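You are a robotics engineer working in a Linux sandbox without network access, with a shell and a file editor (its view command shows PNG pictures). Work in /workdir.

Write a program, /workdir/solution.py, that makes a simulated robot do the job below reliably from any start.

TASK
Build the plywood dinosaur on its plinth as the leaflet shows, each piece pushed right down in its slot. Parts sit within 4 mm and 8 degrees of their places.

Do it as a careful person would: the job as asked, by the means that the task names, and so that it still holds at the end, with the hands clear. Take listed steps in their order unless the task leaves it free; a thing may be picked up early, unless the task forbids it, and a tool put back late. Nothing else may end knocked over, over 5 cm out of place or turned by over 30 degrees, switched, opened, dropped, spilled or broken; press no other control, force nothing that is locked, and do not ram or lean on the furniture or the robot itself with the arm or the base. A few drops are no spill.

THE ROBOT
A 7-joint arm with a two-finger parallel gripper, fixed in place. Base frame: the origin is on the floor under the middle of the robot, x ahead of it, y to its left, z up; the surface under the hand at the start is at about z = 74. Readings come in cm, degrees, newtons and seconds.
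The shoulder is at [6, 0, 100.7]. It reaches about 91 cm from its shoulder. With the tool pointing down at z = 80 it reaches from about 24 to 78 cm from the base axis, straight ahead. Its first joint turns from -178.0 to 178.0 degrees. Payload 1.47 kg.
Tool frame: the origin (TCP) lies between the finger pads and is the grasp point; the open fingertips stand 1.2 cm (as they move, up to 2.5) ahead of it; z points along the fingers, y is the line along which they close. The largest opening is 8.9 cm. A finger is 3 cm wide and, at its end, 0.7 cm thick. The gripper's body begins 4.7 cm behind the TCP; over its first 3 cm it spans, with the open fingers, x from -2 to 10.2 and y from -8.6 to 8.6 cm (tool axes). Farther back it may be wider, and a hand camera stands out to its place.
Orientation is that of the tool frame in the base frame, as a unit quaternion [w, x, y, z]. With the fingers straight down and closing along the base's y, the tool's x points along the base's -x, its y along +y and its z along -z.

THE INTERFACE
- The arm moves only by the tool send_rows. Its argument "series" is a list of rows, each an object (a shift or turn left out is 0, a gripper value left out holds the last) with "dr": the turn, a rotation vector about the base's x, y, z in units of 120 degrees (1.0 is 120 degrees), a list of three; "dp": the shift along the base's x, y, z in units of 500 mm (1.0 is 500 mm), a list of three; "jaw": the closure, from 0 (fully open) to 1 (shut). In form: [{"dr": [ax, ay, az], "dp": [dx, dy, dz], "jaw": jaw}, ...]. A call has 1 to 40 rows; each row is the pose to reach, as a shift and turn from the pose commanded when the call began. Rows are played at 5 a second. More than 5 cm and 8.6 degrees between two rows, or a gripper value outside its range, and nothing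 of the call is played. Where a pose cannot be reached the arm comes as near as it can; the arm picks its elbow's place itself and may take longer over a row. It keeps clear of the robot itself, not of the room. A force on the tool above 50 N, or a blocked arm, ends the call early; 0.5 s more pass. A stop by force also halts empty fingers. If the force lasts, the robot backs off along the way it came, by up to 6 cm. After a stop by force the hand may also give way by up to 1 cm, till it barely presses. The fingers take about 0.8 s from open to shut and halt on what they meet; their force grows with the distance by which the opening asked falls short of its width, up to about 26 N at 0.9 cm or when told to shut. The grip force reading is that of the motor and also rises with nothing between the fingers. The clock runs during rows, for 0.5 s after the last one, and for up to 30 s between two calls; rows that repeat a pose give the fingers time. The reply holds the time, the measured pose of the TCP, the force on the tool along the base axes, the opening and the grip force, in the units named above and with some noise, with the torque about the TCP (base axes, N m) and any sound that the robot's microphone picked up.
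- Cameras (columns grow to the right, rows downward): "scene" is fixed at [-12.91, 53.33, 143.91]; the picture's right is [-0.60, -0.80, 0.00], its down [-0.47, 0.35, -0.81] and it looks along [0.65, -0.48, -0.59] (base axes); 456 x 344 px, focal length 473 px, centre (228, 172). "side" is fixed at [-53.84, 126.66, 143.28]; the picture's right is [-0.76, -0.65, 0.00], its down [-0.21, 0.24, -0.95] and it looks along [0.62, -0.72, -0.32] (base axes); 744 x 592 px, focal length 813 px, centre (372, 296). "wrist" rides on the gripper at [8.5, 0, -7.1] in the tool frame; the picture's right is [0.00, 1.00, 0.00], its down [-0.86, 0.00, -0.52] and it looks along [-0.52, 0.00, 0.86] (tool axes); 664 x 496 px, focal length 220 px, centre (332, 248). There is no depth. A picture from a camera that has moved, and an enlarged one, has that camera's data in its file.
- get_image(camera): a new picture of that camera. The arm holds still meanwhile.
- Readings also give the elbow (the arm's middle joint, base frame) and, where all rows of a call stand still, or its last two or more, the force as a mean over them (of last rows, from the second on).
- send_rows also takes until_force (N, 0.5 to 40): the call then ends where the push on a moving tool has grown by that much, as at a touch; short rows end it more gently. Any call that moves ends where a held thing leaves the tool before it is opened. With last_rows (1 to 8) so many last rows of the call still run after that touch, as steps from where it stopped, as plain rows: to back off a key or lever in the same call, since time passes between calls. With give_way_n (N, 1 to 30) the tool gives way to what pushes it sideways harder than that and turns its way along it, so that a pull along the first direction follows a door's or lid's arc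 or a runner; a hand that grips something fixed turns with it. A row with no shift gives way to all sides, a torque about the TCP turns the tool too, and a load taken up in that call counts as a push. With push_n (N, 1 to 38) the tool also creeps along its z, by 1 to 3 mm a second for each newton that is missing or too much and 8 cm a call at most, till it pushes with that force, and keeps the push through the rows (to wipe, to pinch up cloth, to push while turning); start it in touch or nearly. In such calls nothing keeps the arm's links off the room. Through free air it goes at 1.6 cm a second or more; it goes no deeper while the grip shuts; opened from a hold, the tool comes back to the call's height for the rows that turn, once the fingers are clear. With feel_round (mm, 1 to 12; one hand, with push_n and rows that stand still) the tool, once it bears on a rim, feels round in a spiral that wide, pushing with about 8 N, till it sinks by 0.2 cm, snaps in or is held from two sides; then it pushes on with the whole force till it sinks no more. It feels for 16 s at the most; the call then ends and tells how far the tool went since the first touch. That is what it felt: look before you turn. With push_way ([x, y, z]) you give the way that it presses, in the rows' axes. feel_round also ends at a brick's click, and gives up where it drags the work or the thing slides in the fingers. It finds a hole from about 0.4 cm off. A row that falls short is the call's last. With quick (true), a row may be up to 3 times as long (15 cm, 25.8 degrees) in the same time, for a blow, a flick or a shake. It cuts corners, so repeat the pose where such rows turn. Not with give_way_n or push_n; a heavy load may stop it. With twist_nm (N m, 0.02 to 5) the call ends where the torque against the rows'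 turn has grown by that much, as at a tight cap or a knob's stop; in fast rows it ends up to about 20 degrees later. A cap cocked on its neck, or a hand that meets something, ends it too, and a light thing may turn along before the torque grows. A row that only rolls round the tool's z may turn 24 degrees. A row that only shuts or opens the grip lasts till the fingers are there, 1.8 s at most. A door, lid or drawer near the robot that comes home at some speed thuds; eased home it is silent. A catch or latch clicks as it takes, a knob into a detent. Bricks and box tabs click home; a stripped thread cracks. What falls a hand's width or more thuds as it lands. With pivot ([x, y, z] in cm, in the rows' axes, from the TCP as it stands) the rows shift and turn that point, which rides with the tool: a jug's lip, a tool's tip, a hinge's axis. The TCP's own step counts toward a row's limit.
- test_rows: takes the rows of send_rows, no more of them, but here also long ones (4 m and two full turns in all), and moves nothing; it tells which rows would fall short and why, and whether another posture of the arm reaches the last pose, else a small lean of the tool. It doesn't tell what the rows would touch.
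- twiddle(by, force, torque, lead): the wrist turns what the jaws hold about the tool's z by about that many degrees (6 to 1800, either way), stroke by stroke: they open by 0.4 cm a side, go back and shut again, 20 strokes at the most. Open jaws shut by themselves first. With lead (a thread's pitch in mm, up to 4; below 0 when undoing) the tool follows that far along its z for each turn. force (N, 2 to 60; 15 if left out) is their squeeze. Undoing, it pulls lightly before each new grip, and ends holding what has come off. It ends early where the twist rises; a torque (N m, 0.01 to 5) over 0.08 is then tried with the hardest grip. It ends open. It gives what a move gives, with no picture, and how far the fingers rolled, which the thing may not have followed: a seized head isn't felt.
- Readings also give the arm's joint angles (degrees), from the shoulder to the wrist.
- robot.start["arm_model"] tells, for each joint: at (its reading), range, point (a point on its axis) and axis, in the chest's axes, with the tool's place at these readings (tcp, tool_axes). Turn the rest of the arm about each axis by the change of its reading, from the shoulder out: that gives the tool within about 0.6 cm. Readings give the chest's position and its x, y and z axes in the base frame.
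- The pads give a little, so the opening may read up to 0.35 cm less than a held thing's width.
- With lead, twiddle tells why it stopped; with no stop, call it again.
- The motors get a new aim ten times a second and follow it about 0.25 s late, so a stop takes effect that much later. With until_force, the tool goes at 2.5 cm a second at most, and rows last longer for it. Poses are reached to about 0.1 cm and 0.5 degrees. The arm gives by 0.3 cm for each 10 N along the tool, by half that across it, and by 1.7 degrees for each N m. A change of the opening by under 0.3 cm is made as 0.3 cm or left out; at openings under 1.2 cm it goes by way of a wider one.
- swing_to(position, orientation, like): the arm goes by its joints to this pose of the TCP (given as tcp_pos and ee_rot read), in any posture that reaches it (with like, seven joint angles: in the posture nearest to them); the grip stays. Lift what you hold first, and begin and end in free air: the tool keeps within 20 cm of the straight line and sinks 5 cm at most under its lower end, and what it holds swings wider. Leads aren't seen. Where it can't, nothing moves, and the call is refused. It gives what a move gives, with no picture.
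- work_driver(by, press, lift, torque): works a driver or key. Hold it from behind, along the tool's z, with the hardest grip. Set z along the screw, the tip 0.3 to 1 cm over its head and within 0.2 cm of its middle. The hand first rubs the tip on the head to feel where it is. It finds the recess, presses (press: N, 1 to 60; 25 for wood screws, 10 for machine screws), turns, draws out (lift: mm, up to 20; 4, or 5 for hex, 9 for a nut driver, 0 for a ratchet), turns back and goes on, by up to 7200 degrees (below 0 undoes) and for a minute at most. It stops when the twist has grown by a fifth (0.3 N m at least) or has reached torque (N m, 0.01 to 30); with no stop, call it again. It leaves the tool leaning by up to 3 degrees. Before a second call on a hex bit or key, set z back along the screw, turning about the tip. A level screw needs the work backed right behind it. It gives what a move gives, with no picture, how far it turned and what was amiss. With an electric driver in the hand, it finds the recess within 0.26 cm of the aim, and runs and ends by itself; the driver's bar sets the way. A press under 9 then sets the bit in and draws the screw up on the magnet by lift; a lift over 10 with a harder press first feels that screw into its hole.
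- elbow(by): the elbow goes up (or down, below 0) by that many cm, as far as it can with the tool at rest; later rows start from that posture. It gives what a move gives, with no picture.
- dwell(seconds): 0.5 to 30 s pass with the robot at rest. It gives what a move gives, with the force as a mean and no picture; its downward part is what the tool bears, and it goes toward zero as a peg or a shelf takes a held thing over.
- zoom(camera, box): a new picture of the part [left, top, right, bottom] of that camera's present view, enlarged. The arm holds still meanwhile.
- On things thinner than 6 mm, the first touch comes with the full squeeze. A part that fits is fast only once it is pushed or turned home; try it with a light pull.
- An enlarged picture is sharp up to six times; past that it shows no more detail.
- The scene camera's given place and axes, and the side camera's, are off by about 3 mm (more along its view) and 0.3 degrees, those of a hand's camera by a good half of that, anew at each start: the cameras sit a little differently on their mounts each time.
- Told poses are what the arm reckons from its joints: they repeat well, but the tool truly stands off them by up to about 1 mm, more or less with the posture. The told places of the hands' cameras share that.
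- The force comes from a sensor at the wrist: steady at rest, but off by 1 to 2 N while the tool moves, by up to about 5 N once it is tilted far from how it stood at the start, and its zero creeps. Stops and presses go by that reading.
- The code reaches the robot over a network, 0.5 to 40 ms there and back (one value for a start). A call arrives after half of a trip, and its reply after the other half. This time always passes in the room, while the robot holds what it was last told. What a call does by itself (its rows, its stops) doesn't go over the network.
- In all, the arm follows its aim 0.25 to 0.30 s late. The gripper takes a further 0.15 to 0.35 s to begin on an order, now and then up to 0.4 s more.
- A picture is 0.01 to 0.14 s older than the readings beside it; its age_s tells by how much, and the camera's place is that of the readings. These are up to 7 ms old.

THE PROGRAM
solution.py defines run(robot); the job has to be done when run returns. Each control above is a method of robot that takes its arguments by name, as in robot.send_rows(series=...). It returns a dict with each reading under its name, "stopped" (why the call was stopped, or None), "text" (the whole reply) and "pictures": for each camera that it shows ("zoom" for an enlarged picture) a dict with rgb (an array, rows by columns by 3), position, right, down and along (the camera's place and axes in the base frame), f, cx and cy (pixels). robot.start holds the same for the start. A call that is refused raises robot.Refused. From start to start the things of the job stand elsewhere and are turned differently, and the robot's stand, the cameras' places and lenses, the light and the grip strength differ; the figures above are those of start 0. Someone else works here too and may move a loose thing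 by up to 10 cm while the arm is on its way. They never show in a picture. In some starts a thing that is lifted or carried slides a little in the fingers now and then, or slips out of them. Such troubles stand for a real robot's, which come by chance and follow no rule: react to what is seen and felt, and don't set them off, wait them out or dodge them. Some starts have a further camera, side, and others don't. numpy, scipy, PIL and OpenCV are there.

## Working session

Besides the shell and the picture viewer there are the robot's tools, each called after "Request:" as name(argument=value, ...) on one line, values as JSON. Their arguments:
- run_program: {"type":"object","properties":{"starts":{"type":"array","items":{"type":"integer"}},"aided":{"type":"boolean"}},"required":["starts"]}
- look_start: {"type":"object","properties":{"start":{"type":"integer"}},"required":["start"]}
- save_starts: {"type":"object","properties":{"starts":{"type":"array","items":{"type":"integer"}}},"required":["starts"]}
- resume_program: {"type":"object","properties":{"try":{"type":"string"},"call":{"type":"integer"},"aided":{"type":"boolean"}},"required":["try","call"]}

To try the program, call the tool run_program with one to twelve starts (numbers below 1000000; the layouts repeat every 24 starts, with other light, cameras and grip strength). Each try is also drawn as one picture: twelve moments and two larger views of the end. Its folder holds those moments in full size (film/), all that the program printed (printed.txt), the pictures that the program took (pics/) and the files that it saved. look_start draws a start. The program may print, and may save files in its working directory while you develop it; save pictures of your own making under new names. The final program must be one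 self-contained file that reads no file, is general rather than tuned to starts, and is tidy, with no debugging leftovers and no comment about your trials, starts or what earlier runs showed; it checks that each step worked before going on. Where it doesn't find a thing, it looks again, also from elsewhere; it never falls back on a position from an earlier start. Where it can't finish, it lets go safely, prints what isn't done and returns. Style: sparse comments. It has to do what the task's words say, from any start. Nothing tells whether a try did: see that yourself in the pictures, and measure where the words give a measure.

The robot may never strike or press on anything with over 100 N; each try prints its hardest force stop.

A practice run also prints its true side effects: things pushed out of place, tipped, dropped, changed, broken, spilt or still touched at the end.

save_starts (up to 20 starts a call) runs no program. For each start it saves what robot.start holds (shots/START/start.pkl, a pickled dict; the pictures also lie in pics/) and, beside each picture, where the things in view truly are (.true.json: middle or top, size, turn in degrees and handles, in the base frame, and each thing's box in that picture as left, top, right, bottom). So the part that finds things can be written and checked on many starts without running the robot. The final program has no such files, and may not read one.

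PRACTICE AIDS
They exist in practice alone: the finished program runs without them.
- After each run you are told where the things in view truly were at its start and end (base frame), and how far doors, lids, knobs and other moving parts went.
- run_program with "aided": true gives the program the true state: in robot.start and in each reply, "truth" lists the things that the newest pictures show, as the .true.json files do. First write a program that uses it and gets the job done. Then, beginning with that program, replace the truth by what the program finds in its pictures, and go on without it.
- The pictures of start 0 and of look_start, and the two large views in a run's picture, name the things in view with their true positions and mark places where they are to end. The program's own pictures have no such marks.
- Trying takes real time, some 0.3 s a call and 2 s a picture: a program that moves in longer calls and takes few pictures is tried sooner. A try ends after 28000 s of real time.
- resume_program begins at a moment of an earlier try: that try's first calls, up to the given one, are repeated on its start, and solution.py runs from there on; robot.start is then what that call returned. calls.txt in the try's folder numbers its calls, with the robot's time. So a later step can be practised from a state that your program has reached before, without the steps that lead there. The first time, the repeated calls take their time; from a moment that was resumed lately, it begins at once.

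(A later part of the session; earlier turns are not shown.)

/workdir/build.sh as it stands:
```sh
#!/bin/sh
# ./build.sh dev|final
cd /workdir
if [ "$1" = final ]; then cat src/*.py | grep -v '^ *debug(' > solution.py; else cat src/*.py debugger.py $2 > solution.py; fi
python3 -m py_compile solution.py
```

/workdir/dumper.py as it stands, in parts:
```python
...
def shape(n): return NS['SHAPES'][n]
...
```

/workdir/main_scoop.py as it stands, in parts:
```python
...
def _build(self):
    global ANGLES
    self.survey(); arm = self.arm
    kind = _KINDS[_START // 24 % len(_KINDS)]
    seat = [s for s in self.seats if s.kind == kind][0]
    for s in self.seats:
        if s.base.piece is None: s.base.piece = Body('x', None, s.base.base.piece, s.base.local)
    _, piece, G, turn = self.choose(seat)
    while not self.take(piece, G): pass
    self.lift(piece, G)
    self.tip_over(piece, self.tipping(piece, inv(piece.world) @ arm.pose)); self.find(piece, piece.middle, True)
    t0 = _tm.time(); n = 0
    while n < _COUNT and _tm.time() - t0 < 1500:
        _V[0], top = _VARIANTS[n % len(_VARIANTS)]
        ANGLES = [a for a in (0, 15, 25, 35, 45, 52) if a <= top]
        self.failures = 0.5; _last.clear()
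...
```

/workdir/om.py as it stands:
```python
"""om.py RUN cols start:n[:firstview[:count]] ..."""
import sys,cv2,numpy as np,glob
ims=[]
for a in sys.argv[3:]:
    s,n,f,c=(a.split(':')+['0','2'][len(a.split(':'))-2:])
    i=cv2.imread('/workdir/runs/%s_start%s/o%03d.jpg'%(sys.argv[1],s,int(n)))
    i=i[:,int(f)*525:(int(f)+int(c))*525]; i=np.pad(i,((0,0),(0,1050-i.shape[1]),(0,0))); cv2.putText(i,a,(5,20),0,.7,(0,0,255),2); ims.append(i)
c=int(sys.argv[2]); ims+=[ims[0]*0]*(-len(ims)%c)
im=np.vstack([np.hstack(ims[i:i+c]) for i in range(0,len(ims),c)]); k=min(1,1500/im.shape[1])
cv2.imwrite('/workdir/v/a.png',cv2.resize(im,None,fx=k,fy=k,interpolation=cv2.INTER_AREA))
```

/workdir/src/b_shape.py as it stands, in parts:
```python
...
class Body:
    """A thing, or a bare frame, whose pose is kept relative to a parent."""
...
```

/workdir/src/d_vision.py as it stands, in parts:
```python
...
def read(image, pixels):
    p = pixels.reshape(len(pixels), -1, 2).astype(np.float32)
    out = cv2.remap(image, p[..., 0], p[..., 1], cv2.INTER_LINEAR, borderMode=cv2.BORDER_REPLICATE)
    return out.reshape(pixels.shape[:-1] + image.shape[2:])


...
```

Request:
run_program(starts=[149,148], aided=true)

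```text
start 149: the program crashed; ended at 10 s after 6 calls; force stops 0; side effects: none; picture: runs/039_start149/film.png
truly, at the start (base frame, cm): dinosaur plinth middle [46.8, 42.5, 75.0], turned 148.0 degrees; narrow leg piece middle [17.2, 76.4, 78.8], turned -49.0 degrees; wide leg piece middle [24.7, 67.7, 78.8], turned -49.0 degrees; backbone piece middle [31.6, 28.3, 79.4], turned -61.0 degrees; head piece middle [9.7, 53.1, 75.7], turned -96.0 degrees; small rib piece middle [7.7, 67.6, 78.3], turned -49.0 degrees; yellow back plate middle [60.0, 11.5, 77.1], turned -19.0 degrees; yellow back plate middle [68.8, 14.3, 77.1], turned -19.0 degrees; large rib piece middle [12.4, 72.0, 79.0], turned -49.0 degrees; orange back plate middle [67.1, 9.1, 77.7], turned -19.0 degrees; orange back plate middle [61.7, 16.7, 77.7], turned -19.0 degrees; large rib piece middle [20.0, 63.3, 79.0], turned -49.0 degrees; orange back plate middle [75.9, 11.9, 77.7], turned -19.0 degrees; orange back plate middle [70.6, 19.5, 77.7], turned -19.0 degrees; small rib piece middle [14.9, 59.2, 78.3], turned -49.0 degrees; yellow back plate middle [74.2, 6.7, 77.1], turned -19.0 degrees
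truly, at the end (base frame, cm): dinosaur plinth middle [46.8, 42.5, 75.0], turned 148.0 degrees; narrow leg piece middle [17.2, 76.4, 78.8], turned -49.0 degrees; wide leg piece middle [24.7, 67.7, 78.8], turned -49.0 degrees; backbone piece middle [31.6, 28.3, 79.4], turned -61.0 degrees; head piece middle [9.7, 53.1, 75.7], turned -96.0 degrees; small rib piece middle [7.7, 67.6, 78.3], turned -49.0 degrees; yellow back plate middle [60.0, 11.5, 77.1], turned -19.0 degrees; yellow back plate middle [68.8, 14.3, 77.1], turned -19.0 degrees; large rib piece middle [12.4, 72.0, 79.0], turned -49.0 degrees; orange back plate middle [67.1, 9.1, 77.7], turned -19.0 degrees; orange back plate middle [61.7, 16.7, 77.7], turned -19.0 degrees; large rib piece middle [20.0, 63.3, 79.0], turned -49.0 degrees; orange back plate middle [75.9, 11.9, 77.7], turned -19.0 degrees; orange back plate middle [70.6, 19.5, 77.7], turned -19.0 degrees; small rib piece middle [14.9, 59.2, 78.3], turned -49.0 degrees; yellow back plate middle [74.2, 6.7, 77.1], turned -19.0 degrees
Traceback (most recent call last):
  File "solution.py", line 2214, in run
    def run(robot): _run(_Counted(robot))
                    ~~~~^^^^^^^^^^^^^^^^^
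  File "solution.py", line 2164, in run
    job.build()
    ~~~~~~~~~^^
  File "solution.py", line 2282, in _build
    _, piece, G, turn = self.choose(seat)
                        ~~~~~~~~~~~^^^^^^
  File "solution.py", line 1487, in choose
    cost, G, k = (np.inf, None, 0) if piece.loose else self.plan(piece, goals, seat.push_x)
                                                       ~~~~~~~~~^^^^^^^^^^^^^^^^^^^^^^^^^^^
  File "solution.py", line 1452, in plan
    costs, poses = grasps(piece.shape, push_x)
                   ~~~~~~^^^^^^^^^^^^^^^^^^^^^
  File "solution.py", line 1012, in grasps
    if 'grasps' not in shape.cache:
                       ^^^^^^^^^^^
AttributeError: 'NoneType' object has no attribute 'cache'

start 148: the program crashed; ended at 12 s after 6 calls; force stops 0; side effects: none; picture: runs/039_start148/film.png
truly, at the start (base frame, cm): dinosaur plinth middle [34.1, 50.2, 75.0], turned 114.0 degrees; narrow leg piece middle [12.2, 79.0, 78.8], turned -43.0 degrees; wide leg piece middle [20.6, 71.1, 78.8], turned -43.0 degrees; backbone piece middle [22.5, 28.9, 79.4], turned -39.0 degrees; head piece middle [4.5, 49.4, 75.7], turned -51.0 degrees; small rib piece middle [3.6, 69.2, 78.3], turned -43.0 degrees; yellow back plate middle [45.8, 26.8, 77.1], turned -51.0 degrees; yellow back plate middle [54.8, 24.4, 77.1], turned -51.0 degrees; large rib piece middle [7.9, 74.1, 79.0], turned -43.0 degrees; orange back plate middle [50.5, 21.0, 77.7], turned -51.0 degrees; orange back plate middle [50.1, 30.3, 77.7], turned -51.0 degrees; large rib piece middle [16.3, 66.2, 79.0], turned -43.0 degrees; orange back plate middle [59.5, 18.5, 77.7], turned -51.0 degrees; orange back plate middle [59.1, 27.8, 77.7], turned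 -51.0 degrees; small rib piece middle [11.7, 61.6, 78.3], turned -43.0 degrees; yellow back plate middle [55.2, 15.1, 77.1], turned -51.0 degrees
truly, at the end (base frame, cm): dinosaur plinth middle [34.1, 50.2, 75.0], turned 114.0 degrees; narrow leg piece middle [12.2, 79.0, 78.8], turned -43.0 degrees; wide leg piece middle [20.6, 71.1, 78.8], turned -43.0 degrees; backbone piece middle [22.5, 28.9, 79.4], turned -39.0 degrees; head piece middle [4.5, 49.4, 75.7], turned -51.0 degrees; small rib piece middle [3.6, 69.2, 78.3], turned -43.0 degrees; yellow back plate middle [45.8, 26.8, 77.1], turned -51.0 degrees; yellow back plate middle [54.8, 24.4, 77.1], turned -51.0 degrees; large rib piece middle [7.9, 74.1, 79.0], turned -43.0 degrees; orange back plate middle [50.5, 21.0, 77.7], turned -51.0 degrees; orange back plate middle [50.1, 30.3, 77.7], turned -51.0 degrees; large rib piece middle [16.3, 66.2, 79.0], turned -43.0 degrees; orange back plate middle [59.5, 18.5, 77.7], turned -51.0 degrees; orange back plate middle [59.1, 27.8, 77.7], turned -51.0 degrees; small rib piece middle [11.7, 61.6, 78.3], turned -43.0 degrees; yellow back plate middle [55.2, 15.1, 77.1], turned -51.0 degrees
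Traceback (most recent call last):
  File "solution.py", line 2214, in run
    def run(robot): _run(_Counted(robot))
                    ~~~~^^^^^^^^^^^^^^^^^
  File "solution.py", line 2164, in run
    job.build()
    ~~~~~~~~~^^
  File "solution.py", line 2282, in _build
    _, piece, G, turn = self.choose(seat)
                        ~~~~~~~~~~~^^^^^^
  File "solution.py", line 1487, in choose
    cost, G, k = (np.inf, None, 0) if piece.loose else self.plan(piece, goals, seat.push_x)
                                                       ~~~~~~~~~^^^^^^^^^^^^^^^^^^^^^^^^^^^
  File "solution.py", line 1452, in plan
    costs, poses = grasps(piece.shape, push_x)
                   ~~~~~~^^^^^^^^^^^^^^^^^^^^^
  File "solution.py", line 1012, in grasps
    if 'grasps' not in shape.cache:
                       ^^^^^^^^^^^
AttributeError: 'NoneType' object has no attribute 'cache'
```

```bash
cd /workdir && grep -h TRIAL runs/039*/log.txt | cut -c1-150; tail -3 runs/039*/printed.txt
```

```text
tail: option used in invalid context -- 3
```

```bash
cd /workdir && python3 - <<'E'
s=open('main_scoop.py').read()
s=s.replace("""    for s in self.seats:
        if s.base.piece is None: s.base.piece = Body('x', None, s.base.base.piece, s.base.local)
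""","""    def stand_in(s):
        if s.piece is None:
            stand_in(s.base); s.piece = Body('x', None, s.base.piece, s.local)
    stand_in(seat.base)
""")
open('main_scoop.py','w').write(s)
E
sh build.sh dev main_scoop.py
```

```text
(no output)
```

Request:
run_program(starts=[149,148], aided=true)

```text
start 149: the program ran to its end; ended at 1434 s after 826 calls; force stops 0; side effects: none; picture: runs/040_start149/film.png
truly, at the start (base frame, cm): dinosaur plinth middle [46.8, 42.5, 75.0], turned 148.0 degrees; narrow leg piece middle [17.2, 76.4, 78.8], turned -49.0 degrees; wide leg piece middle [24.7, 67.7, 78.8], turned -49.0 degrees; backbone piece middle [31.6, 28.3, 79.4], turned -61.0 degrees; head piece middle [9.7, 53.1, 75.7], turned -96.0 degrees; small rib piece middle [7.7, 67.6, 78.3], turned -49.0 degrees; yellow back plate middle [60.0, 11.5, 77.1], turned -19.0 degrees; yellow back plate middle [68.8, 14.3, 77.1], turned -19.0 degrees; large rib piece middle [12.4, 72.0, 79.0], turned -49.0 degrees; orange back plate middle [67.1, 9.1, 77.7], turned -19.0 degrees; orange back plate middle [61.7, 16.7, 77.7], turned -19.0 degrees; large rib piece middle [20.0, 63.3, 79.0], turned -49.0 degrees; orange back plate middle [75.9, 11.9, 77.7], turned -19.0 degrees; orange back plate middle [70.6, 19.5, 77.7], turned -19.0 degrees; small rib piece middle [14.9, 59.2, 78.3], turned -49.0 degrees; yellow back plate middle [74.2, 6.7, 77.1], turned -19.0 degrees
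truly, at the end (base frame, cm): dinosaur plinth middle [46.8, 42.5, 75.0], turned 148.0 degrees; narrow leg piece middle [16.9, 76.8, 78.8], turned -49.0 degrees; wide leg piece middle [24.4, 68.1, 78.8], turned -49.0 degrees; backbone piece middle [31.6, 28.3, 79.4], turned -61.0 degrees; head piece middle [9.7, 53.1, 75.7], turned -96.0 degrees; small rib piece middle [7.4, 68.0, 78.3], turned -49.0 degrees; yellow back plate middle [60.0, 11.5, 77.1], turned -19.0 degrees; yellow back plate middle [68.8, 14.3, 77.1], turned -19.0 degrees; large rib piece middle [12.1, 72.5, 79.0], turned -49.0 degrees; orange back plate middle [67.1, 9.1, 77.7], turned -19.0 degrees; orange back plate middle [61.7, 16.7, 77.7], turned -19.0 degrees; large rib piece middle [22.6, 60.3, 76.3], turned -140.0 degrees; orange back plate middle [75.9, 11.9, 77.7], turned -19.0 degrees; orange back plate middle [70.6, 19.5, 77.7], turned -19.0 degrees; small rib piece middle [14.5, 59.7, 78.3], turned -49.0 degrees; yellow back plate middle [74.2, 6.7, 77.1], turned -19.0 degrees
The dinosaur is built.

start 148: the program ran to its end; ended at 1541 s after 902 calls; force stops 0; side effects: none; picture: runs/040_start148/film.png
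truly, at the start (base frame, cm): dinosaur plinth middle [34.1, 50.2, 75.0], turned 114.0 degrees; narrow leg piece middle [12.2, 79.0, 78.8], turned -43.0 degrees; wide leg piece middle [20.6, 71.1, 78.8], turned -43.0 degrees; backbone piece middle [22.5, 28.9, 79.4], turned -39.0 degrees; head piece middle [4.5, 49.4, 75.7], turned -51.0 degrees; small rib piece middle [3.6, 69.2, 78.3], turned -43.0 degrees; yellow back plate middle [45.8, 26.8, 77.1], turned -51.0 degrees; yellow back plate middle [54.8, 24.4, 77.1], turned -51.0 degrees; large rib piece middle [7.9, 74.1, 79.0], turned -43.0 degrees; orange back plate middle [50.5, 21.0, 77.7], turned -51.0 degrees; orange back plate middle [50.1, 30.3, 77.7], turned -51.0 degrees; large rib piece middle [16.3, 66.2, 79.0], turned -43.0 degrees; orange back plate middle [59.5, 18.5, 77.7], turned -51.0 degrees; orange back plate middle [59.1, 27.8, 77.7], turned -51.0 degrees; small rib piece middle [11.7, 61.6, 78.3], turned -43.0 degrees; yellow back plate middle [55.2, 15.1, 77.1], turned -51.0 degrees
truly, at the end (base frame, cm): dinosaur plinth middle [34.5, 50.4, 75.0], turned 113.0 degrees; narrow leg piece middle [12.2, 79.0, 78.8], turned -43.0 degrees; wide leg piece middle [20.6, 71.1, 78.8], turned -43.0 degrees; backbone piece middle [22.5, 28.9, 79.4], turned -39.0 degrees; head piece middle [4.5, 49.4, 75.7], turned -51.0 degrees; small rib piece middle [3.6, 69.2, 78.3], turned -43.0 degrees; yellow back plate middle [45.8, 26.8, 77.1], turned -51.0 degrees; yellow back plate middle [54.8, 24.4, 77.1], turned -51.0 degrees; large rib piece middle [7.9, 74.1, 79.0], turned -43.0 degrees; orange back plate middle [50.5, 21.0, 77.7], turned -51.0 degrees; orange back plate middle [50.1, 30.3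, 77.7], turned -51.0 degrees; large rib piece middle [29.9, 48.4, 76.3], turned 113.0 degrees; orange back plate middle [59.5, 18.5, 77.7], turned -51.0 degrees; orange back plate middle [59.1, 27.8, 77.7], turned -51.0 degrees; small rib piece middle [11.6, 61.6, 78.3], turned -43.0 degrees; yellow back plate middle [55.2, 15.1, 77.1], turned -51.0 degrees
The dinosaur is built.
```

```bash
cd /workdir && grep -h TRIAL runs/040*/log.txt | cut -c1-150
```

```text
   68 TRIAL large rib slow 52 w1 1.72 held [ 0.03  0.05  0.03 -0.88  0.11  0.13] [009]
   88 TRIAL large rib fast 52 w1 0.00 LOST [ 0. -0. -1.] 
  130 TRIAL large rib ramp 52 w1 2.38 LOST [ 0. -0. -1.] 
  174 TRIAL large rib slow 35 w1 1.29 held [ 0.13 -0.03  0.22 -0.66  1.84  0.57] [022]
  197 TRIAL large rib fast 35 w1 0.00 held [ 0.09 -0.    0.11 -0.83  0.14  0.39] [025]
  222 TRIAL large rib ramp 35 w1 1.36 held [-0.05 -0.02  0.14  0.86  0.83  0.4 ] [028]
  250 TRIAL large rib slow 52 w1 1.64 held [-0.01 -0.04 -0.21  1.26  0.27  0.13] [031]
  273 TRIAL large rib fast 52 w1 0.00 held [ 0.02 -0.03 -0.39  2.45  0.33  0.16] [034]
  316 TRIAL large rib ramp 52 w1 2.38 LOST [ 0. -0. -1.] 
  383 TRIAL large rib slow 35 w1 1.29 held [-0.01 -0.    0.19  0.63 -1.78  0.47] [048]
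  410 TRIAL large rib fast 35 w1 0.00 held [-0.3  -0.    0.45  0.71 -2.    0.47] [051]
  434 TRIAL large rib ramp 35 w1 1.36 held [ 0.16 -0.04  0.34 -0.75  2.32  0.44] [054]
  472 TRIAL large rib slow 52 w1 1.60 held [ 0.02  0.04 -0.13 -1.13  0.14  0.06] [058]
  495 TRIAL large rib fast 52 w1 0.00 held [-0.02  0.01 -0.43 -2.74 -0.73  0.13] [061]
  538 TRIAL large rib ramp 52 w1 2.38 LOST [ 0. -0. -1.] 
  583 TRIAL large rib slow 35 w1 1.25 held [ 0.11 -0.04  0.2  -0.82  1.89  0.59] [072]
  606 TRIAL large rib fast 35 w1 0.00 held [ 0.13 -0.02  0.3  -0.77  2.35  0.54] [075]
  634 TRIAL large rib ramp 35 w1 1.33 held [ 0.13 -0.01  0.18 -0.75  2.47  0.5 ] [078]
  672 TRIAL large rib slow 52 w1 1.68 held [-0.07  0.05 -0.03 -0.78  0.42  0.03] [082]
  723 TRIAL large rib fast 52 w1 0.00 held [-0.05  0.   -0.71 13.67 -0.36  0.11] [087]
  801 TRIAL large rib ramp 52 w1 2.30 LOST [ 0. -0. -1.] 
  889 TRIAL large rib slow 35 w1 1.25 held [ 0.03 -0.01  0.13 -0.62  0.33  0.38] [109]
   68 TRIAL large rib slow 52 w1 1.85 held [-0.06 -0.1  -0.17  0.69  0.05 -0.11] [009]
   91 TRIAL large rib fast 52 w1 0.00 held [ 0.02 -0.11  0.04  0.44 -0.31 -0.03] [012]
  112 TRIAL large rib ramp 52 w1 2.29 LOST [ 0. -0. -1.] 
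  268 TRIAL large rib fast 35 w1 0.00 held [-0.1  -0.08  0.13  0.21 -0.21 -0.06] [036]
  293 TRIAL large rib ramp 35 w1 1.37 held [-0.04 -0.06  0.01  0.3   0.22 -0.06] [039]
  317 TRIAL large rib slow 52 w1 1.85 held [-0.01 -0.09 -0.03  0.53  0.31 -0.08] [042]
  340 TRIAL large rib fast 52 w1 0.00 held [ 0.06 -0.07 -0.07  0.53  0.09 -0.1 ] [045]
  384 TRIAL large rib ramp 52 w1 2.37 LOST [ 0. -0. -1.] 
  429 TRIAL large rib slow 35 w1 1.33 held [ 0.02 -0.08  0.12  0.3   0.33 -0.  ] [056]
  453 TRIAL large rib fast 35 w1 0.00 held [ 0.03 -0.06  0.08  0.25  0.16 -0.02] [059]
  474 TRIAL large rib ramp 35 w1 1.29 LOST [ 0. -0. -1.] 
  498 TRIAL large rib slow 52 w1 1.59 held [ 0.02 -0.1  -0.47  1.34 -0.57 -0.03] [064]
  544 TRIAL large rib fast 52 w1 0.00 held [-0.06 -0.08  0.15  0.02  0.7  -0.04] [070]
  566 TRIAL large rib ramp 52 w1 2.29 LOST [ 0. -0. -1.] 
  611 TRIAL large rib slow 35 w1 1.33 held [-0.01  0.06  0.12 -0.37 -0.45 -0.01] [078]
  634 TRIAL large rib fast 35 w1 0.00 held [ 0.07  0.08  0.1  -0.25 -0.31 -0.  ] [081]
  659 TRIAL large rib ramp 35 w1 1.41 held [ 0.01  0.09  0.15 -0.38 -0.04 -0.05] [084]
  683 TRIAL large rib slow 52 w1 1.81 held [-0.01 -0.11 -0.04  0.39 -0.31 -0.12] [087]
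  703 TRIAL large rib fast 52 w1 0.00 LOST [ 0. -0. -1.] 
  745 TRIAL large rib ramp 52 w1 2.37 LOST [ 0. -0. -1.] 
  769 TRIAL large rib slow 35 w1 1.29 held [ 0.03  0.07  0.05 -0.34  0.63 -0.03] [097]
  813 TRIAL large rib fast 35 w1 0.00 held [ 0.01  0.09  0.11 -0.36 -0.63  0.05] [103]
```

```bash
cd /workdir && awk '$1>=215 && $1<=275' runs/038_start175/log.txt | cut -c1-230; python3 om.py 038 2 175:44 175:47 175:48 175:50 175:52 175:73
```

```text
  215   FOUND 0.53 [51.26 48.7  74.36] [-0.02  0.   -1.  ] [044]
  215 rescue inf 3.279453944453147 
  215 CLASP yellow plate 4.48 [-0.   -2.03  2.24] [ 0. -0.  1.] [ 66.51  47.08  76.4  -13.79   0.7    0.6    0.  ] 
  216 play 17 {} 5.880000000000001 off [ 0.02  0.01 -0.03] F [-0.2  0.1  0.4] w 5.88 None 
  217 play 19 {'until_force': 4.0} None off [-0.03 -0.03  1.16] F [ 0.1 -0.2  0.4] w 5.88 stopped in row 18: the force on the tool changed by as much as was asked; the commanded pose now lies on the row's line, as far along as the
  218 play 19 {} 2.6 off [0.02 0.06 0.04] F [ 0.1 -0.2  0.4] w 2.6 None 
  222 play 13 {} 2.6 off [-0.05 -0.02  0.06] F [-0.1 -0.2  0.3] w 2.6 None 
  224 play 13 {} 2.6 off [ 0.02 -0.02 -0.08] F [ 0.  -0.5  0.2] w 2.6 None 
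  225   FOUND 0.57 [51.26 48.72 74.4 ] [-0.01 -0.   -1.  ] [045]
  225 rescue inf 3.715705316335482 
  225 CLASP yellow plate 4.48 [-0.5  -2.03  2.24] [ 0. -0.  1.] [ 67.    47.01  76.43 -14.11   0.17   0.45   0.  ] 
  226 play 17 {} 5.880000000000001 off [ 0.03  0.03 -0.  ] F [ 0.  -0.2  0.4] w 5.88 None 
  227 play 19 {'until_force': 4.0} None off [-0.07  0.    1.73] F [-0.4 -0.1  0.3] w 5.88 stopped in row 18: the force on the tool changed by as much as was asked; the commanded pose now lies on the row's line, as far along as the
  228 play 19 {} 2.6 off [ 0.08 -0.07  0.1 ] F [-0.2 -0.1  0.5] w 2.6 None 
  232 play 13 {} 2.6 off [-0.05  0.   -0.08] F [-0.2  0.   0.4] w 2.6 None 
  234 play 14 {} 2.6 off [-0.    0.01  0.08] F [ 0.  -0.1  0.4] w 2.6 None 
  235   FOUND 0.74 [51.28 48.75 74.36] [-0.  0. -1.] [046]
  235 rescue inf 3.5639529151069698 
  235 CLASP yellow plate 3.3896357530113383 [ 0.04 -2.14  2.08] [-0.98 -0.   -0.17] [66.54 47.26 76.5  85.72 -0.14 -0.16  0.  ] 
  236 play 6 {} 4.789635753011338 off [ 0.07 -0.03 -0.07] F [-0.2 -0.1  0.6] w 4.8 None 
  237 play 19 {'until_force': 4.0} None off [-0.07  0.05  0.01] F [0.  0.  0.5] w 4.8 None 
  239   either [0.75] 
  239   spot [-0.1   0.2   0.15 -0.08 -0.14 -0.05] [0.83 0.2  0.86 0.74 0.83 0.2  0.86 0.74] [047]
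  240 play 2 {} None off [-0.03 -0.02 -0.06] F [-0.2 -0.1  0.4] w 4.8 None 
  241 play 4 {'until_force': 3} None off [ 0.1  -0.03  1.51] F [-0.6 -0.8  0.7] w 4.76 stopped in row 3: the force on the tool changed by as much as was asked; the commanded pose now lies on the row's line, as far along as the too
  242 play 28 {'until_force': 2} None off [ 0.09 -0.02  2.63] F [-0.3  0.   0.2] w 4.8 stopped in row 3: the force on the tool changed by as much as was asked; the commanded pose now lies on the row's line, as far along as the too
  242   deep -2.381771877702901 
  243 play 1 {} 4.789635753011338 off [0. 0. 0.] F [-0.4  0.   0.3] w 4.8 None 
  244 play 1 {'until_force': 4} None off [-0.08  0.05  0.07] F [-0.2 -0.1  0.4] w 4.8 None 
  245 play 3 {} None off [-0.04  0.01  0.04] F [-0.3 -0.2  0.3] w 4.8 None 
  246 play 12 {} 2.6 off [-0.08  0.04  0.02] F [ 0.2 -0.2  0.6] w 2.6 None 
  250 play 13 {} 2.6 off [ 0.04 -0.01  0.03] F [-0.1  0.   0.4] w 2.6 None 
  252 play 13 {} 2.6 off [-0.02 -0.03 -0.05] F [-0.1  0.3  0.3] w 2.6 None 
  253   FOUND 0.62 [51.25 48.75 74.35] [-0.01  0.03 -1.  ] [048]
  253 rescue inf 4.455787313242858 
  253 CLASP yellow plate 4.48 [-1.   -2.03  2.24] [ 0. -0.  1.] [ 67.47  46.9   76.39 -13.71   1.68  -0.25   0.  ] 
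  254 play 13 {} 5.880000000000001 off [0.   0.01 0.04] F [-0.1 -0.2  0.7] w 5.88 None 
  255 play 19 {'until_force': 4.0} None off [0.01 0.03 2.07] F [-0.3 -0.1  0.5] w 5.88 stopped in row 17: the force on the tool changed by as much as was asked; the commanded pose now lies on the row's line, as far along as the to
  256 play 19 {} 2.6 off [-0.01 -0.03  0.01] F [-0.2 -0.2  0.7] w 2.6 None 
  260 play 13 {} 2.6 off [-0.   -0.03 -0.04] F [ 0.  -0.1  0.5] w 2.6 None 
  262 play 14 {} 2.6 off [-0.08  0.05  0.04] F [0.  0.  0.5] w 2.6 None 
  263   FOUND 0.62 [51.28 48.73 74.32] [-0.01  0.   -1.  ] [049]
  263 rescue inf 4.620451217022383 
  263 CLASP yellow plate 3.3896357530113383 [-0.04 -2.14  2.08] [ 0.98 -0.   -0.17] [  66.61   47.24   76.23 -114.1    -0.      0.      0.  ] 
  264 play 29 {} 4.789635753011338 off [ 0.06 -0.03 -0.02] F [0.1 0.  0.3] w 4.8 None 
  265 play 19 {'until_force': 4.0} None off [ 0.07  0.01 -0.02] F [0.  0.  0.7] w 4.8 None 
  267   either [0.2, 0.77] 
  267   spot [-0.17 -0.05 -0.04 -0.11  0.07  0.05] [0.85 0.62 0.88 0.78 0.85 0.62 0.88 0.78] [050]
  268 play 2 {} None off [-0.06  0.05  0.05] F [0.  0.  0.4] w 4.8 None 
  269 play 4 {'until_force': 3} None off [-0.04  0.08  1.76] F [-0.2 -0.1  0.5] w 4.8 stopped in row 2: the force on the tool changed by as much as was asked; the commanded pose now lies on the row's line, as far along as the tool
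  270 play 31 {'until_force': 2} None off [-0.07  0.04  2.76] F [-0.7 -0.7  0.5] w 4.76 stopped in row 3: the force on the tool changed by as much as was asked; the commanded pose now lies on the row's line, as far along as the to
  270   deep -2.51376603684251 
  271 play 1 {} 4.789635753011338 off [0.02 0.01 0.03] F [-0.8 -0.7  0.5] w 4.76 None 
  272 play 1 {'until_force': 4} None off [ 0.1  -0.01  0.04] F [0.1 0.1 0.5] w 4.8 None 
  273 play 3 {} None off [-0.04 -0.03  0.01] F [ 0.  -0.1  0.2] w 4.8 None 
  274 play 13 {} 2.6 off [ 0.04 -0.05  0.04] F [ 0.  -0.1  0.4] w 2.6 None 
```

View /workdir/v/a.png

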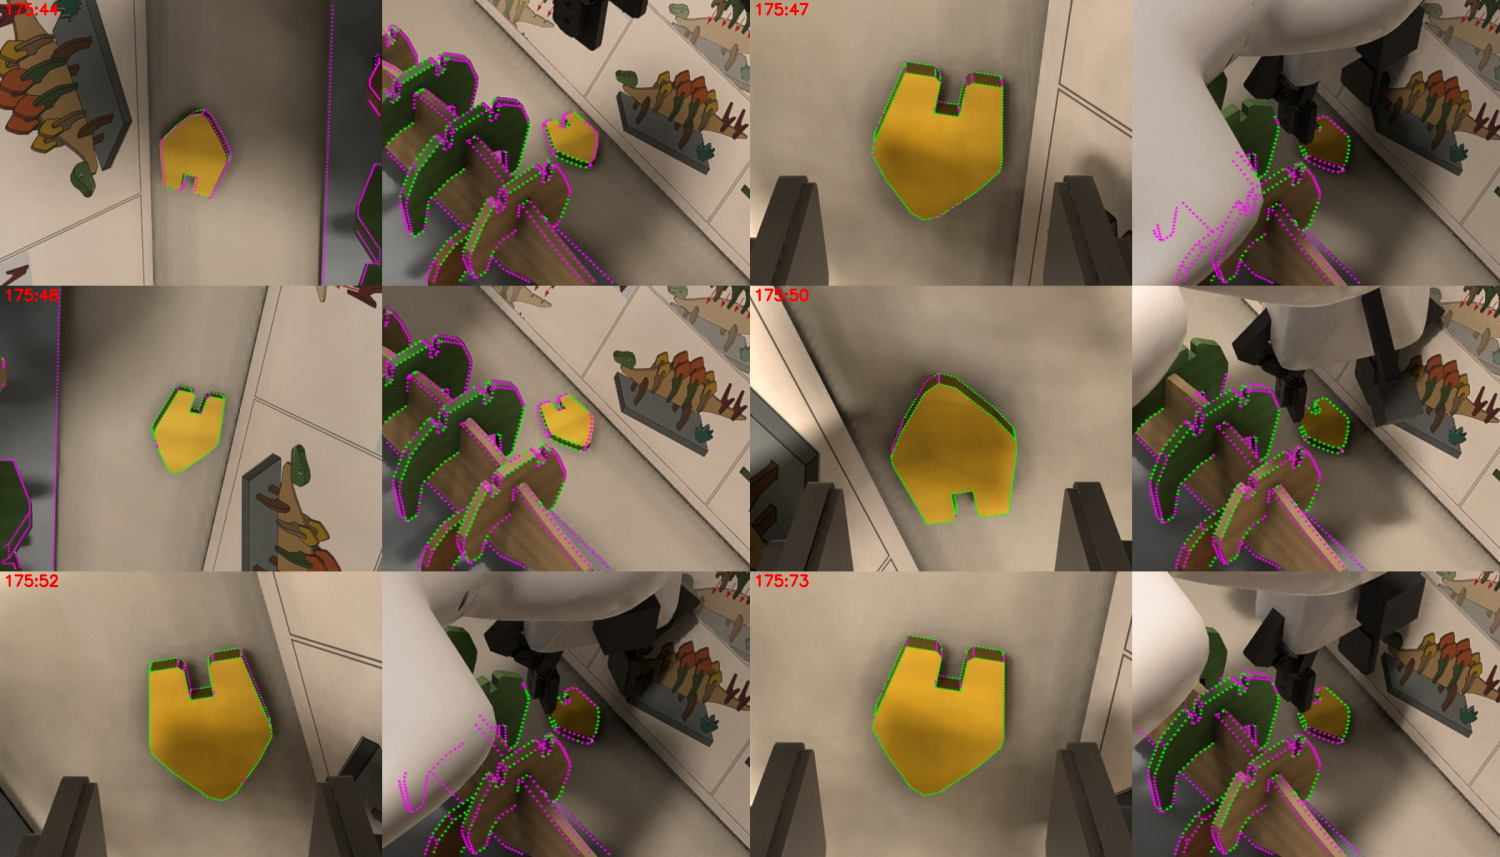

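```bash
cd /workdir && for f in runs/03[5-8]*/log.txt runs/040*/log.txt; do echo "$f $(grep -m1 ' leaflet [0-9]* \[' $f) | $(grep 'candidate leaflet' $f | sed 's/.*leaflet//' | tr '\n' ' ' | cut -c1-230)"; done; cat src/e_find.py; python3 om.py 038 1 175:2:0:6 >/dev/null; python3 - <<'E'
import cv2
i=cv2.imread('/workdir/runs/038_start175/o002.jpg'); print(i.shape)
import numpy as np
w=i.shape[1]//2
cv2.imwrite('/workdir/v/a.png',np.vstack([i[:,:w],i[:,w:2*w]]))
E
```

```text
runs/035_start220/log.txt     6 leaflet 24 [002] |  [53.1  54.98] 48.95633267380681 [0.88 0.87]   [49.82 61.39] 33.0648787953152 [0.23 0.58]   [52.85 54.19] 51.53698929164481 [0.38 0.9 ]   [58.09 50.64] 48.941302626346484 [0.72 0.9 ]   [54.94 57.46] 48.92560388354577 [0.32 0.73]  
runs/036_start216/log.txt    11 leaflet 23 [002] |  [ 71.8  -16.56] 20.18368984646851 [0.32 0.89]   [ 70.99 -14.3 ] 19.802988468298267 [0.3  0.87]   [71.86 -6.86] -7.7948216793113705 [0.31 0.6 ]   [78.19 -9.81] 8.659767134387087 [0.3  0.51]   [ 79.6 -19. ] 8.50354093245236 [0.41 0
runs/036_start217/log.txt     6 leaflet 24 [002] |  [49.33 65.59] 44.76629070656345 [0.86 0.82]   [49.33 65.59] 44.76597345775527 [0.86 0.82]   [49.56 65.56] 49.603104103057596 [0.33 0.85]   [48.66 58.49] 69.82940071035074 [0.18 0.86]   [51.03 68.  ] 35.7555330593678 [0.3  0.72]  
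runs/036_start218/log.txt     6 leaflet 24 [002] |  [61.77 41.49] 47.17460668877071 [0.93 0.87]   [61.77 41.49] 47.170694218991976 [0.92 0.87]   [67.   41.06] 66.33461729991564 [0.32 0.91]   [58.75 47.61] 33.46451993822226 [0.31 0.64]   [65.35 43.09] 46.59513791263438 [0.34 0.83] 
runs/036_start219/log.txt     6 leaflet 24 [002] |  [64.43 47.28] 50.15950534997993 [0.97 0.88]   [64.43 47.28] 50.160477249634326 [0.97 0.88]   [57.84 45.66] 68.3569334273175 [0.26 0.78]   [71.47 45.38] 59.551176693239654 [0.32 0.77]   [60.98 53.31] 35.42874544939548 [0.23 0.67] 
runs/036_start221/log.txt     6 leaflet 24 [002] |  [49.61 61.44] 41.20041350222806 [0.88 0.87]   [49.61 61.43] 41.195553894962714 [0.88 0.87]   [50.74 62.92] 68.92939412256008 [0.32 0.73]   [53.8 62.7] 56.72730130721775 [0.34 0.88]   [57.85 60.59] 69.5797242660645 [0.3  0.75]   [
runs/036_start222/log.txt     7 leaflet 24 [002] |  [70.93 10.78] 2.628175951175809 [0.87 0.86]   [70.93 10.78] 2.625592833952166 [0.87 0.86]   [71.81  9.54] 9.75260624001088 [0.36 0.89]   [70.97 -0.49] 30.185363975256667 [0.25 0.82]   [72.7 14.2] -11.814983443472675 [0.32 0.76]  
runs/036_start223/log.txt     6 leaflet 24 [002] |  [55.73 46.94] 41.73557178990545 [0.88 0.87]   [55.73 46.94] 41.731787376599335 [0.88 0.87]   [63.85 44.6 ] 62.9689335925505 [0.23 0.68]   [48.37 58.29] 21.310951117311923 [0.25 0.92]   [57.02 48.16] 45.02014313873906 [0.42 0.81] 
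runs/036_start224/log.txt     6 leaflet 24 [002] |  [42.38 59.73] 44.99916056508357 [0.86 0.85]   [39.84 62.27] 45.024731346086845 [0.64 0.79]   [40.51 54.39] 64.87982598374477 [0.29 0.9 ]   [44.94 57.6 ] 58.24318204028793 [0.22 0.83]   [40.45 65.35] 27.907822864362096 [0.28 0.76]
runs/036_start225/log.txt     6 leaflet 24 [002] |  [69.82  1.23] -9.56566960250624 [0.87 0.87]   [66.67  2.68] -20.1805228637685 [0.26 0.83]   [68.69 -7.33] -4.0573206204730665 [0.37 0.69]   [71.65 11.58] -14.945146764543592 [0.36 0.7 ]   [71.7   1.06] -22.76984944701173 [0.27 0.
runs/036_start226/log.txt     6 leaflet 24 [002] |  [64.15 37.43] 38.01339189939031 [0.9  0.87]   [64.15 37.43] 38.01405136424189 [0.89 0.87]   [62.78 36.92] 37.199017739513884 [0.19 0.89]   [69.59 36.51] 59.84873460047859 [0.3  0.87]   [61.14 47.78] 19.518244575686836 [0.29 0.7 ]
runs/036_start227/log.txt     6 leaflet 24 [002] |  [57.16 56.77] 45.91001765558292 [0.94 0.89]   [57.16 56.77] 45.91451598634518 [0.94 0.89]   [60.53 60.39] 20.25472765515173 [0.26 0.61]   [50.82 63.03] 44.91890609920401 [0.59 0.62]   [53.12 57.46] 56.258131155076285 [0.26 0.69] 
runs/037_start192/log.txt     6 leaflet 24 [002] |  [ 69.26 -14.26] 7.7783375671009845 [0.81 0.78]   [ 69.26 -14.25] 7.7710464060247455 [0.81 0.78]   [ 71.82 -18.04] 23.196907695928733 [0.28 0.85]   [68.57 -9.21] 7.740655567300318 [0.6  0.73]   [ 71.5  -14.46] 13.527481191911033 [
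runs/037_start193/log.txt     6 leaflet 24 [002] |  [49.32 65.35] 44.73087068484764 [0.84 0.84]   [49.32 65.35] 44.72820378248777 [0.84 0.84]   [52.05 65.82] 58.792194050494416 [0.37 0.88]   [52.19 65.23] 37.61328855840664 [0.47 0.76]   [45.42 64.85] 52.09570591870527 [0.26 0.87] 
runs/037_start194/log.txt     7 leaflet 24 [002] |  [61.74 41.55] 47.26264121282804 [0.82 0.86]   [66.16 37.47] 47.27822822616161 [0.61 0.91]   [61.75 41.55] 47.27675457801763 [0.82 0.86]   [64.61 43.09] 54.86263601434294 [0.31 0.83]   [56.94 45.67] 42.62405336122995 [0.35 0.67]  
runs/038_start148/log.txt     6 leaflet 24 [002] |  [53.13 54.82] 48.90837758359175 [0.83 0.87]   [53.13 54.82] 48.90612763648065 [0.83 0.87]   [46.33 61.32] 47.24120384281988 [0.53 0.57]   [55.35 50.79] 59.763944282176965 [0.3  0.96]   [52.09 54.66] 49.00122193295024 [0.23 0.88] 
runs/038_start149/log.txt     6 leaflet 24 [002] |  [49.76 61.18] 41.033595676737136 [0.83 0.88]   [51.07 60.7 ] 51.56266094974177 [0.35 0.88]   [49.76 61.18] 41.03296405639085 [0.83 0.88]   [59.98 60.38] 71.69050768170571 [0.31 0.72]   [49.81 63.63] 24.946738569585374 [0.32 0.91]
runs/038_start150/log.txt     6 leaflet 24 [002] |  [70.97 10.72] 2.596327368743663 [0.83 0.82]   [70.97 10.72] 2.597372547353922 [0.83 0.82]   [70.42 10.87] 1.5698109604680863 [0.45 0.82]   [70.45 19.43] -1.7359991636753185 [0.31 0.28]   [72.87  9.07] -5.114958396392528 [0.34 0.8
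runs/038_start175/log.txt     6 leaflet 23 [002] |  [56.46 47.46] 46.217156205601526 [0.4  0.87]   [55.54 48.29] 34.50630844675529 [0.32 0.85]   [62.89 45.93] 63.1038405521176 [0.33 0.92]   [57.62 49.36] 41.82086890852512 [0.26 0.78]   [55.69 46.63] 42.640991976886276 [0.44 0.9 ] 
runs/038_start176/log.txt     6 leaflet 24 [002] |  [42.25 59.64] 45.108082750424536 [0.83 0.87]   [43.53 59.17] 55.445928598547226 [0.32 0.91]   [41.48 60.09] 49.957426947804464 [0.34 0.88]   [43.54 62.81] 44.93457939579167 [0.25 0.73]   [40.64 55.2 ] 62.27122906396909 [0.28 0.93
runs/038_start177/log.txt     6 leaflet 24 [002] |  [69.61  1.04] -9.524769735669423 [0.83 0.83]   [69.61  1.04] -9.526170256423914 [0.83 0.83]   [68.68 -0.79] 2.577564172379687 [0.3 0.9]   [70.62  7.12] -9.495662630443514 [0.51 0.63]   [71.26 -0.34] 3.8482066442262655 [0.33 0.83]
runs/038_start178/log.txt     6 leaflet 24 [002] |  [64.48 37.43] 37.91706086211376 [0.76 0.87]   [64.48 37.43] 37.917007320303796 [0.76 0.87]   [70.59 33.77] 45.784589231251466 [0.31 0.83]   [59.98 42.69] 39.15262177032811 [0.43 0.69]   [63.1  37.14] 35.263083020684384 [0.24 0.89
runs/038_start179/log.txt     6 leaflet 24 [002] |  [57.06 56.57] 45.86351556897856 [0.84 0.8 ]   [57.07 56.58] 45.83045468646045 [0.82 0.8 ]   [65.03 55.77] 74.86902997525237 [0.26 0.87]   [60.61 59.41] 44.780234506125836 [0.26 0.59]   [58.2  58.83] 60.95710747003084 [0.29 0.72] 
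runs/040_start148/log.txt     6 leaflet 24 [002] |  [53.14 54.81] 48.903976131558025 [0.84 0.87]   [53.14 54.81] 48.90379868939994 [0.84 0.87]   [46.34 61.32] 47.210292382784466 [0.52 0.57]   [55.44 50.88] 59.057674632272544 [0.3  0.96]   [56.85 55.97] 87.66545752177747 [0.24 0.89
runs/040_start149/log.txt     6 leaflet 24 [002] |  [49.75 61.18] 41.013706105096766 [0.83 0.88]   [50.96 60.68] 51.24325127703341 [0.36 0.88]   [49.75 61.18] 41.01469214657625 [0.83 0.88]   [59.9  60.37] 71.56325607232179 [0.33 0.72]   [49.22 65.42] 23.23633082806286 [0.32 0.9 ] 
# ---------------------------------------------------------------- finding things by their colours

def tints(view):
    if 'tints' not in view.levels:
        r, g, b = cv2.split(np.log(cv2.GaussianBlur(view.rgb.astype(np.float32), (0, 0), 0.9) + 4))
        view.levels['tints'] = np.dstack([r - g, b - g, g])
    return view.levels['tints']


def table_tint(views, points):
    found = []
    for view in views:
        pixels = view.project(points)[0]
        found.append(read(tints(view), pixels)[view.inside(pixels) & view.clear(points, [])])
    return np.median(np.vstack(found), 0)


def likeness(view, colour):
    if colour == 'print' and colour not in view.levels:
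        grey = tints(view)[..., 2]
        busy = cv2.GaussianBlur(np.minimum(np.abs(grey - cv2.GaussianBlur(grey, (0, 0), 3)), 0.1), (0, 0), view.f / 50)
        view.levels[colour] = np.clip(busy / 0.035, 0, 1)
    if colour not in view.levels:
        mean, spread = np.array(COLOURS[colour], np.float32)
        miss = np.sum(((tints(view) - np.float32(view.mount.white) - mean) / spread) ** 2, 2)
        view.levels[colour] = 1 / (1 + (miss / 6) ** 2)
    return view.levels[colour]


def covered(view, bodies):
    """The pixels that these bodies and the robot take up."""
    mask = np.zeros(view.rgb.shape[:2], np.uint8)
    for shape, T in view.screens + [(b.shape, b.world) for b in bodies]:
        o = shape.outline
        a, b = [apply(T, np.c_[o[:, 0], np.full(len(o), y), o[:, 1]]) for y in (shape.low[1], shape.high[1])]
        for face in [a, b, *np.stack([a, np.roll(a, 1, 0), np.roll(b, 1, 0), b], 1)]:
            pixels, depth = view.project(face)
            if depth.min() > 1:
                cv2.fillPoly(mask, [np.round(pixels).astype(np.int32)], 1)
    return cv2.dilate(mask, np.ones((3, 3), np.uint8)).astype(np.float32)


def colour_match(views, bodies, others):
    """How far the faces that should be in view have the bodies' colours."""
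    found = total = 0
    for view, body in itertools.product(views, bodies):
        p, T = body.shape.face_points(), body.world
        facing = np.sum(p[:, 3:] * unit(apply(inv(T), view.world[:3, 3]) - p[:, :3]), 1)
        points = apply(T, p[:, :3] + 0.03 * p[:, 3:])
        pixels = view.project(points)[0]
        weight = np.maximum(facing, 0) * view.inside(pixels) * view.clear(points, others)
        found += weight @ read(likeness(view, body.shape.colour), pixels)
        total += weight.sum()
    return found / (total + 2)


def sightings(views, root, bodies, others, centre, span, cell, facing=None):
    """The likeliest poses of a group that stands on the table, by sliding its colours over the pictures."""
    level = root.world
    level[:2, 3] = 0
    size = int(span / cell)
    grid = np.stack(np.meshgrid(*[c + cell * np.arange(-size, size + 1) for c in centre[:2]]), -1)
    hidden = [covered(v, others) for v in views]
    maps, samples = {}, []
    for body in bodies:
        p = body.shape.face_points()
        T = level @ inv(root.world) @ body.world
        p = apply(T, p[:, :3])[p[:, 3:] @ T[2, :3] > (0.5 if body.shape.thick > 2 else -0.5)]
        for x, y, z in p[np.random.default_rng(0).permutation(len(p))[:max(12, 90 // len(bodies))
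                                                                      if body is not bodies[0] else 90]]:
            samples.append((x, y, (body.shape.colour, round(z / cell) * cell)))
    for colour, z in {s[2] for s in samples}:
        found, total = 0, 0.5
        for view, mask in zip(views, hidden):
            pixels = view.project(np.dstack([grid, np.full(grid.shape[:2], z)]))[0]
            weight = view.inside(pixels) * (1 - read(mask, pixels))
            found, total = found + weight * read(likeness(view, colour), pixels), total + weight
        maps[colour, z] = np.float32(found / total)
    flat = np.array([s[:2] + (0,) for s in samples])
    radius = np.linalg.norm(flat, axis=1).max()
    pad = int(radius / cell) + 2
    maps = {k: np.pad(m, pad) for k, m in maps.items()}
    yaws = np.linspace(0, 360, 4 * int(np.clip(1.2 * radius / cell, 6, 20)), endpoint=False)
    if facing is not None:
        yaws = yaws[np.abs(wrap(yaws - facing)) < 35]
    score = np.zeros((len(yaws),) + grid.shape[:2], np.float32)
    for plane, yaw in zip(score, yaws):
        for (j, i, _), s in zip(np.rint(apply(at(yaw=yaw), flat) / cell).astype(int) + pad, samples):
            plane += maps[s[2]][i:i + len(grid), j:j + len(grid)]
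    poses = []
    floor = 0.6 * score.max()
    while len(poses) < (5 if facing is None else 12) and score.max() > floor:
        k, i, j = np.unravel_index(np.argmax(score), score.shape)
        poses.append(at(*grid[i, j], 0, yaws[k]) @ level)
        score[np.abs(wrap(yaws - yaws[k])) < 30, max(i - 4, 0):i + 5, max(j - 4, 0):j + 5] = 0
    return poses


(400, 3172, 3)Traceback (most recent call last):
  File "/workdir/om.py", line 7, in <module>
    i=i[:,int(f)*525:(int(f)+int(c))*525]; i=np.pad(i,((0,0),(0,1050-i.shape[1]),(0,0))); cv2.putText(i,a,(5,20),0,.7,(0,0,255),2); ims.append(i)
                                             ~~~~~~^^^^^^^^^^^^^^^^^^^^^^^^^^^^^^^^^^^^^
    pad_width = _as_pairs(pad_width, array.ndim, as_index=True)
    raise ValueError("index can't contain negative values")
ValueError: index can't contain negative values
```

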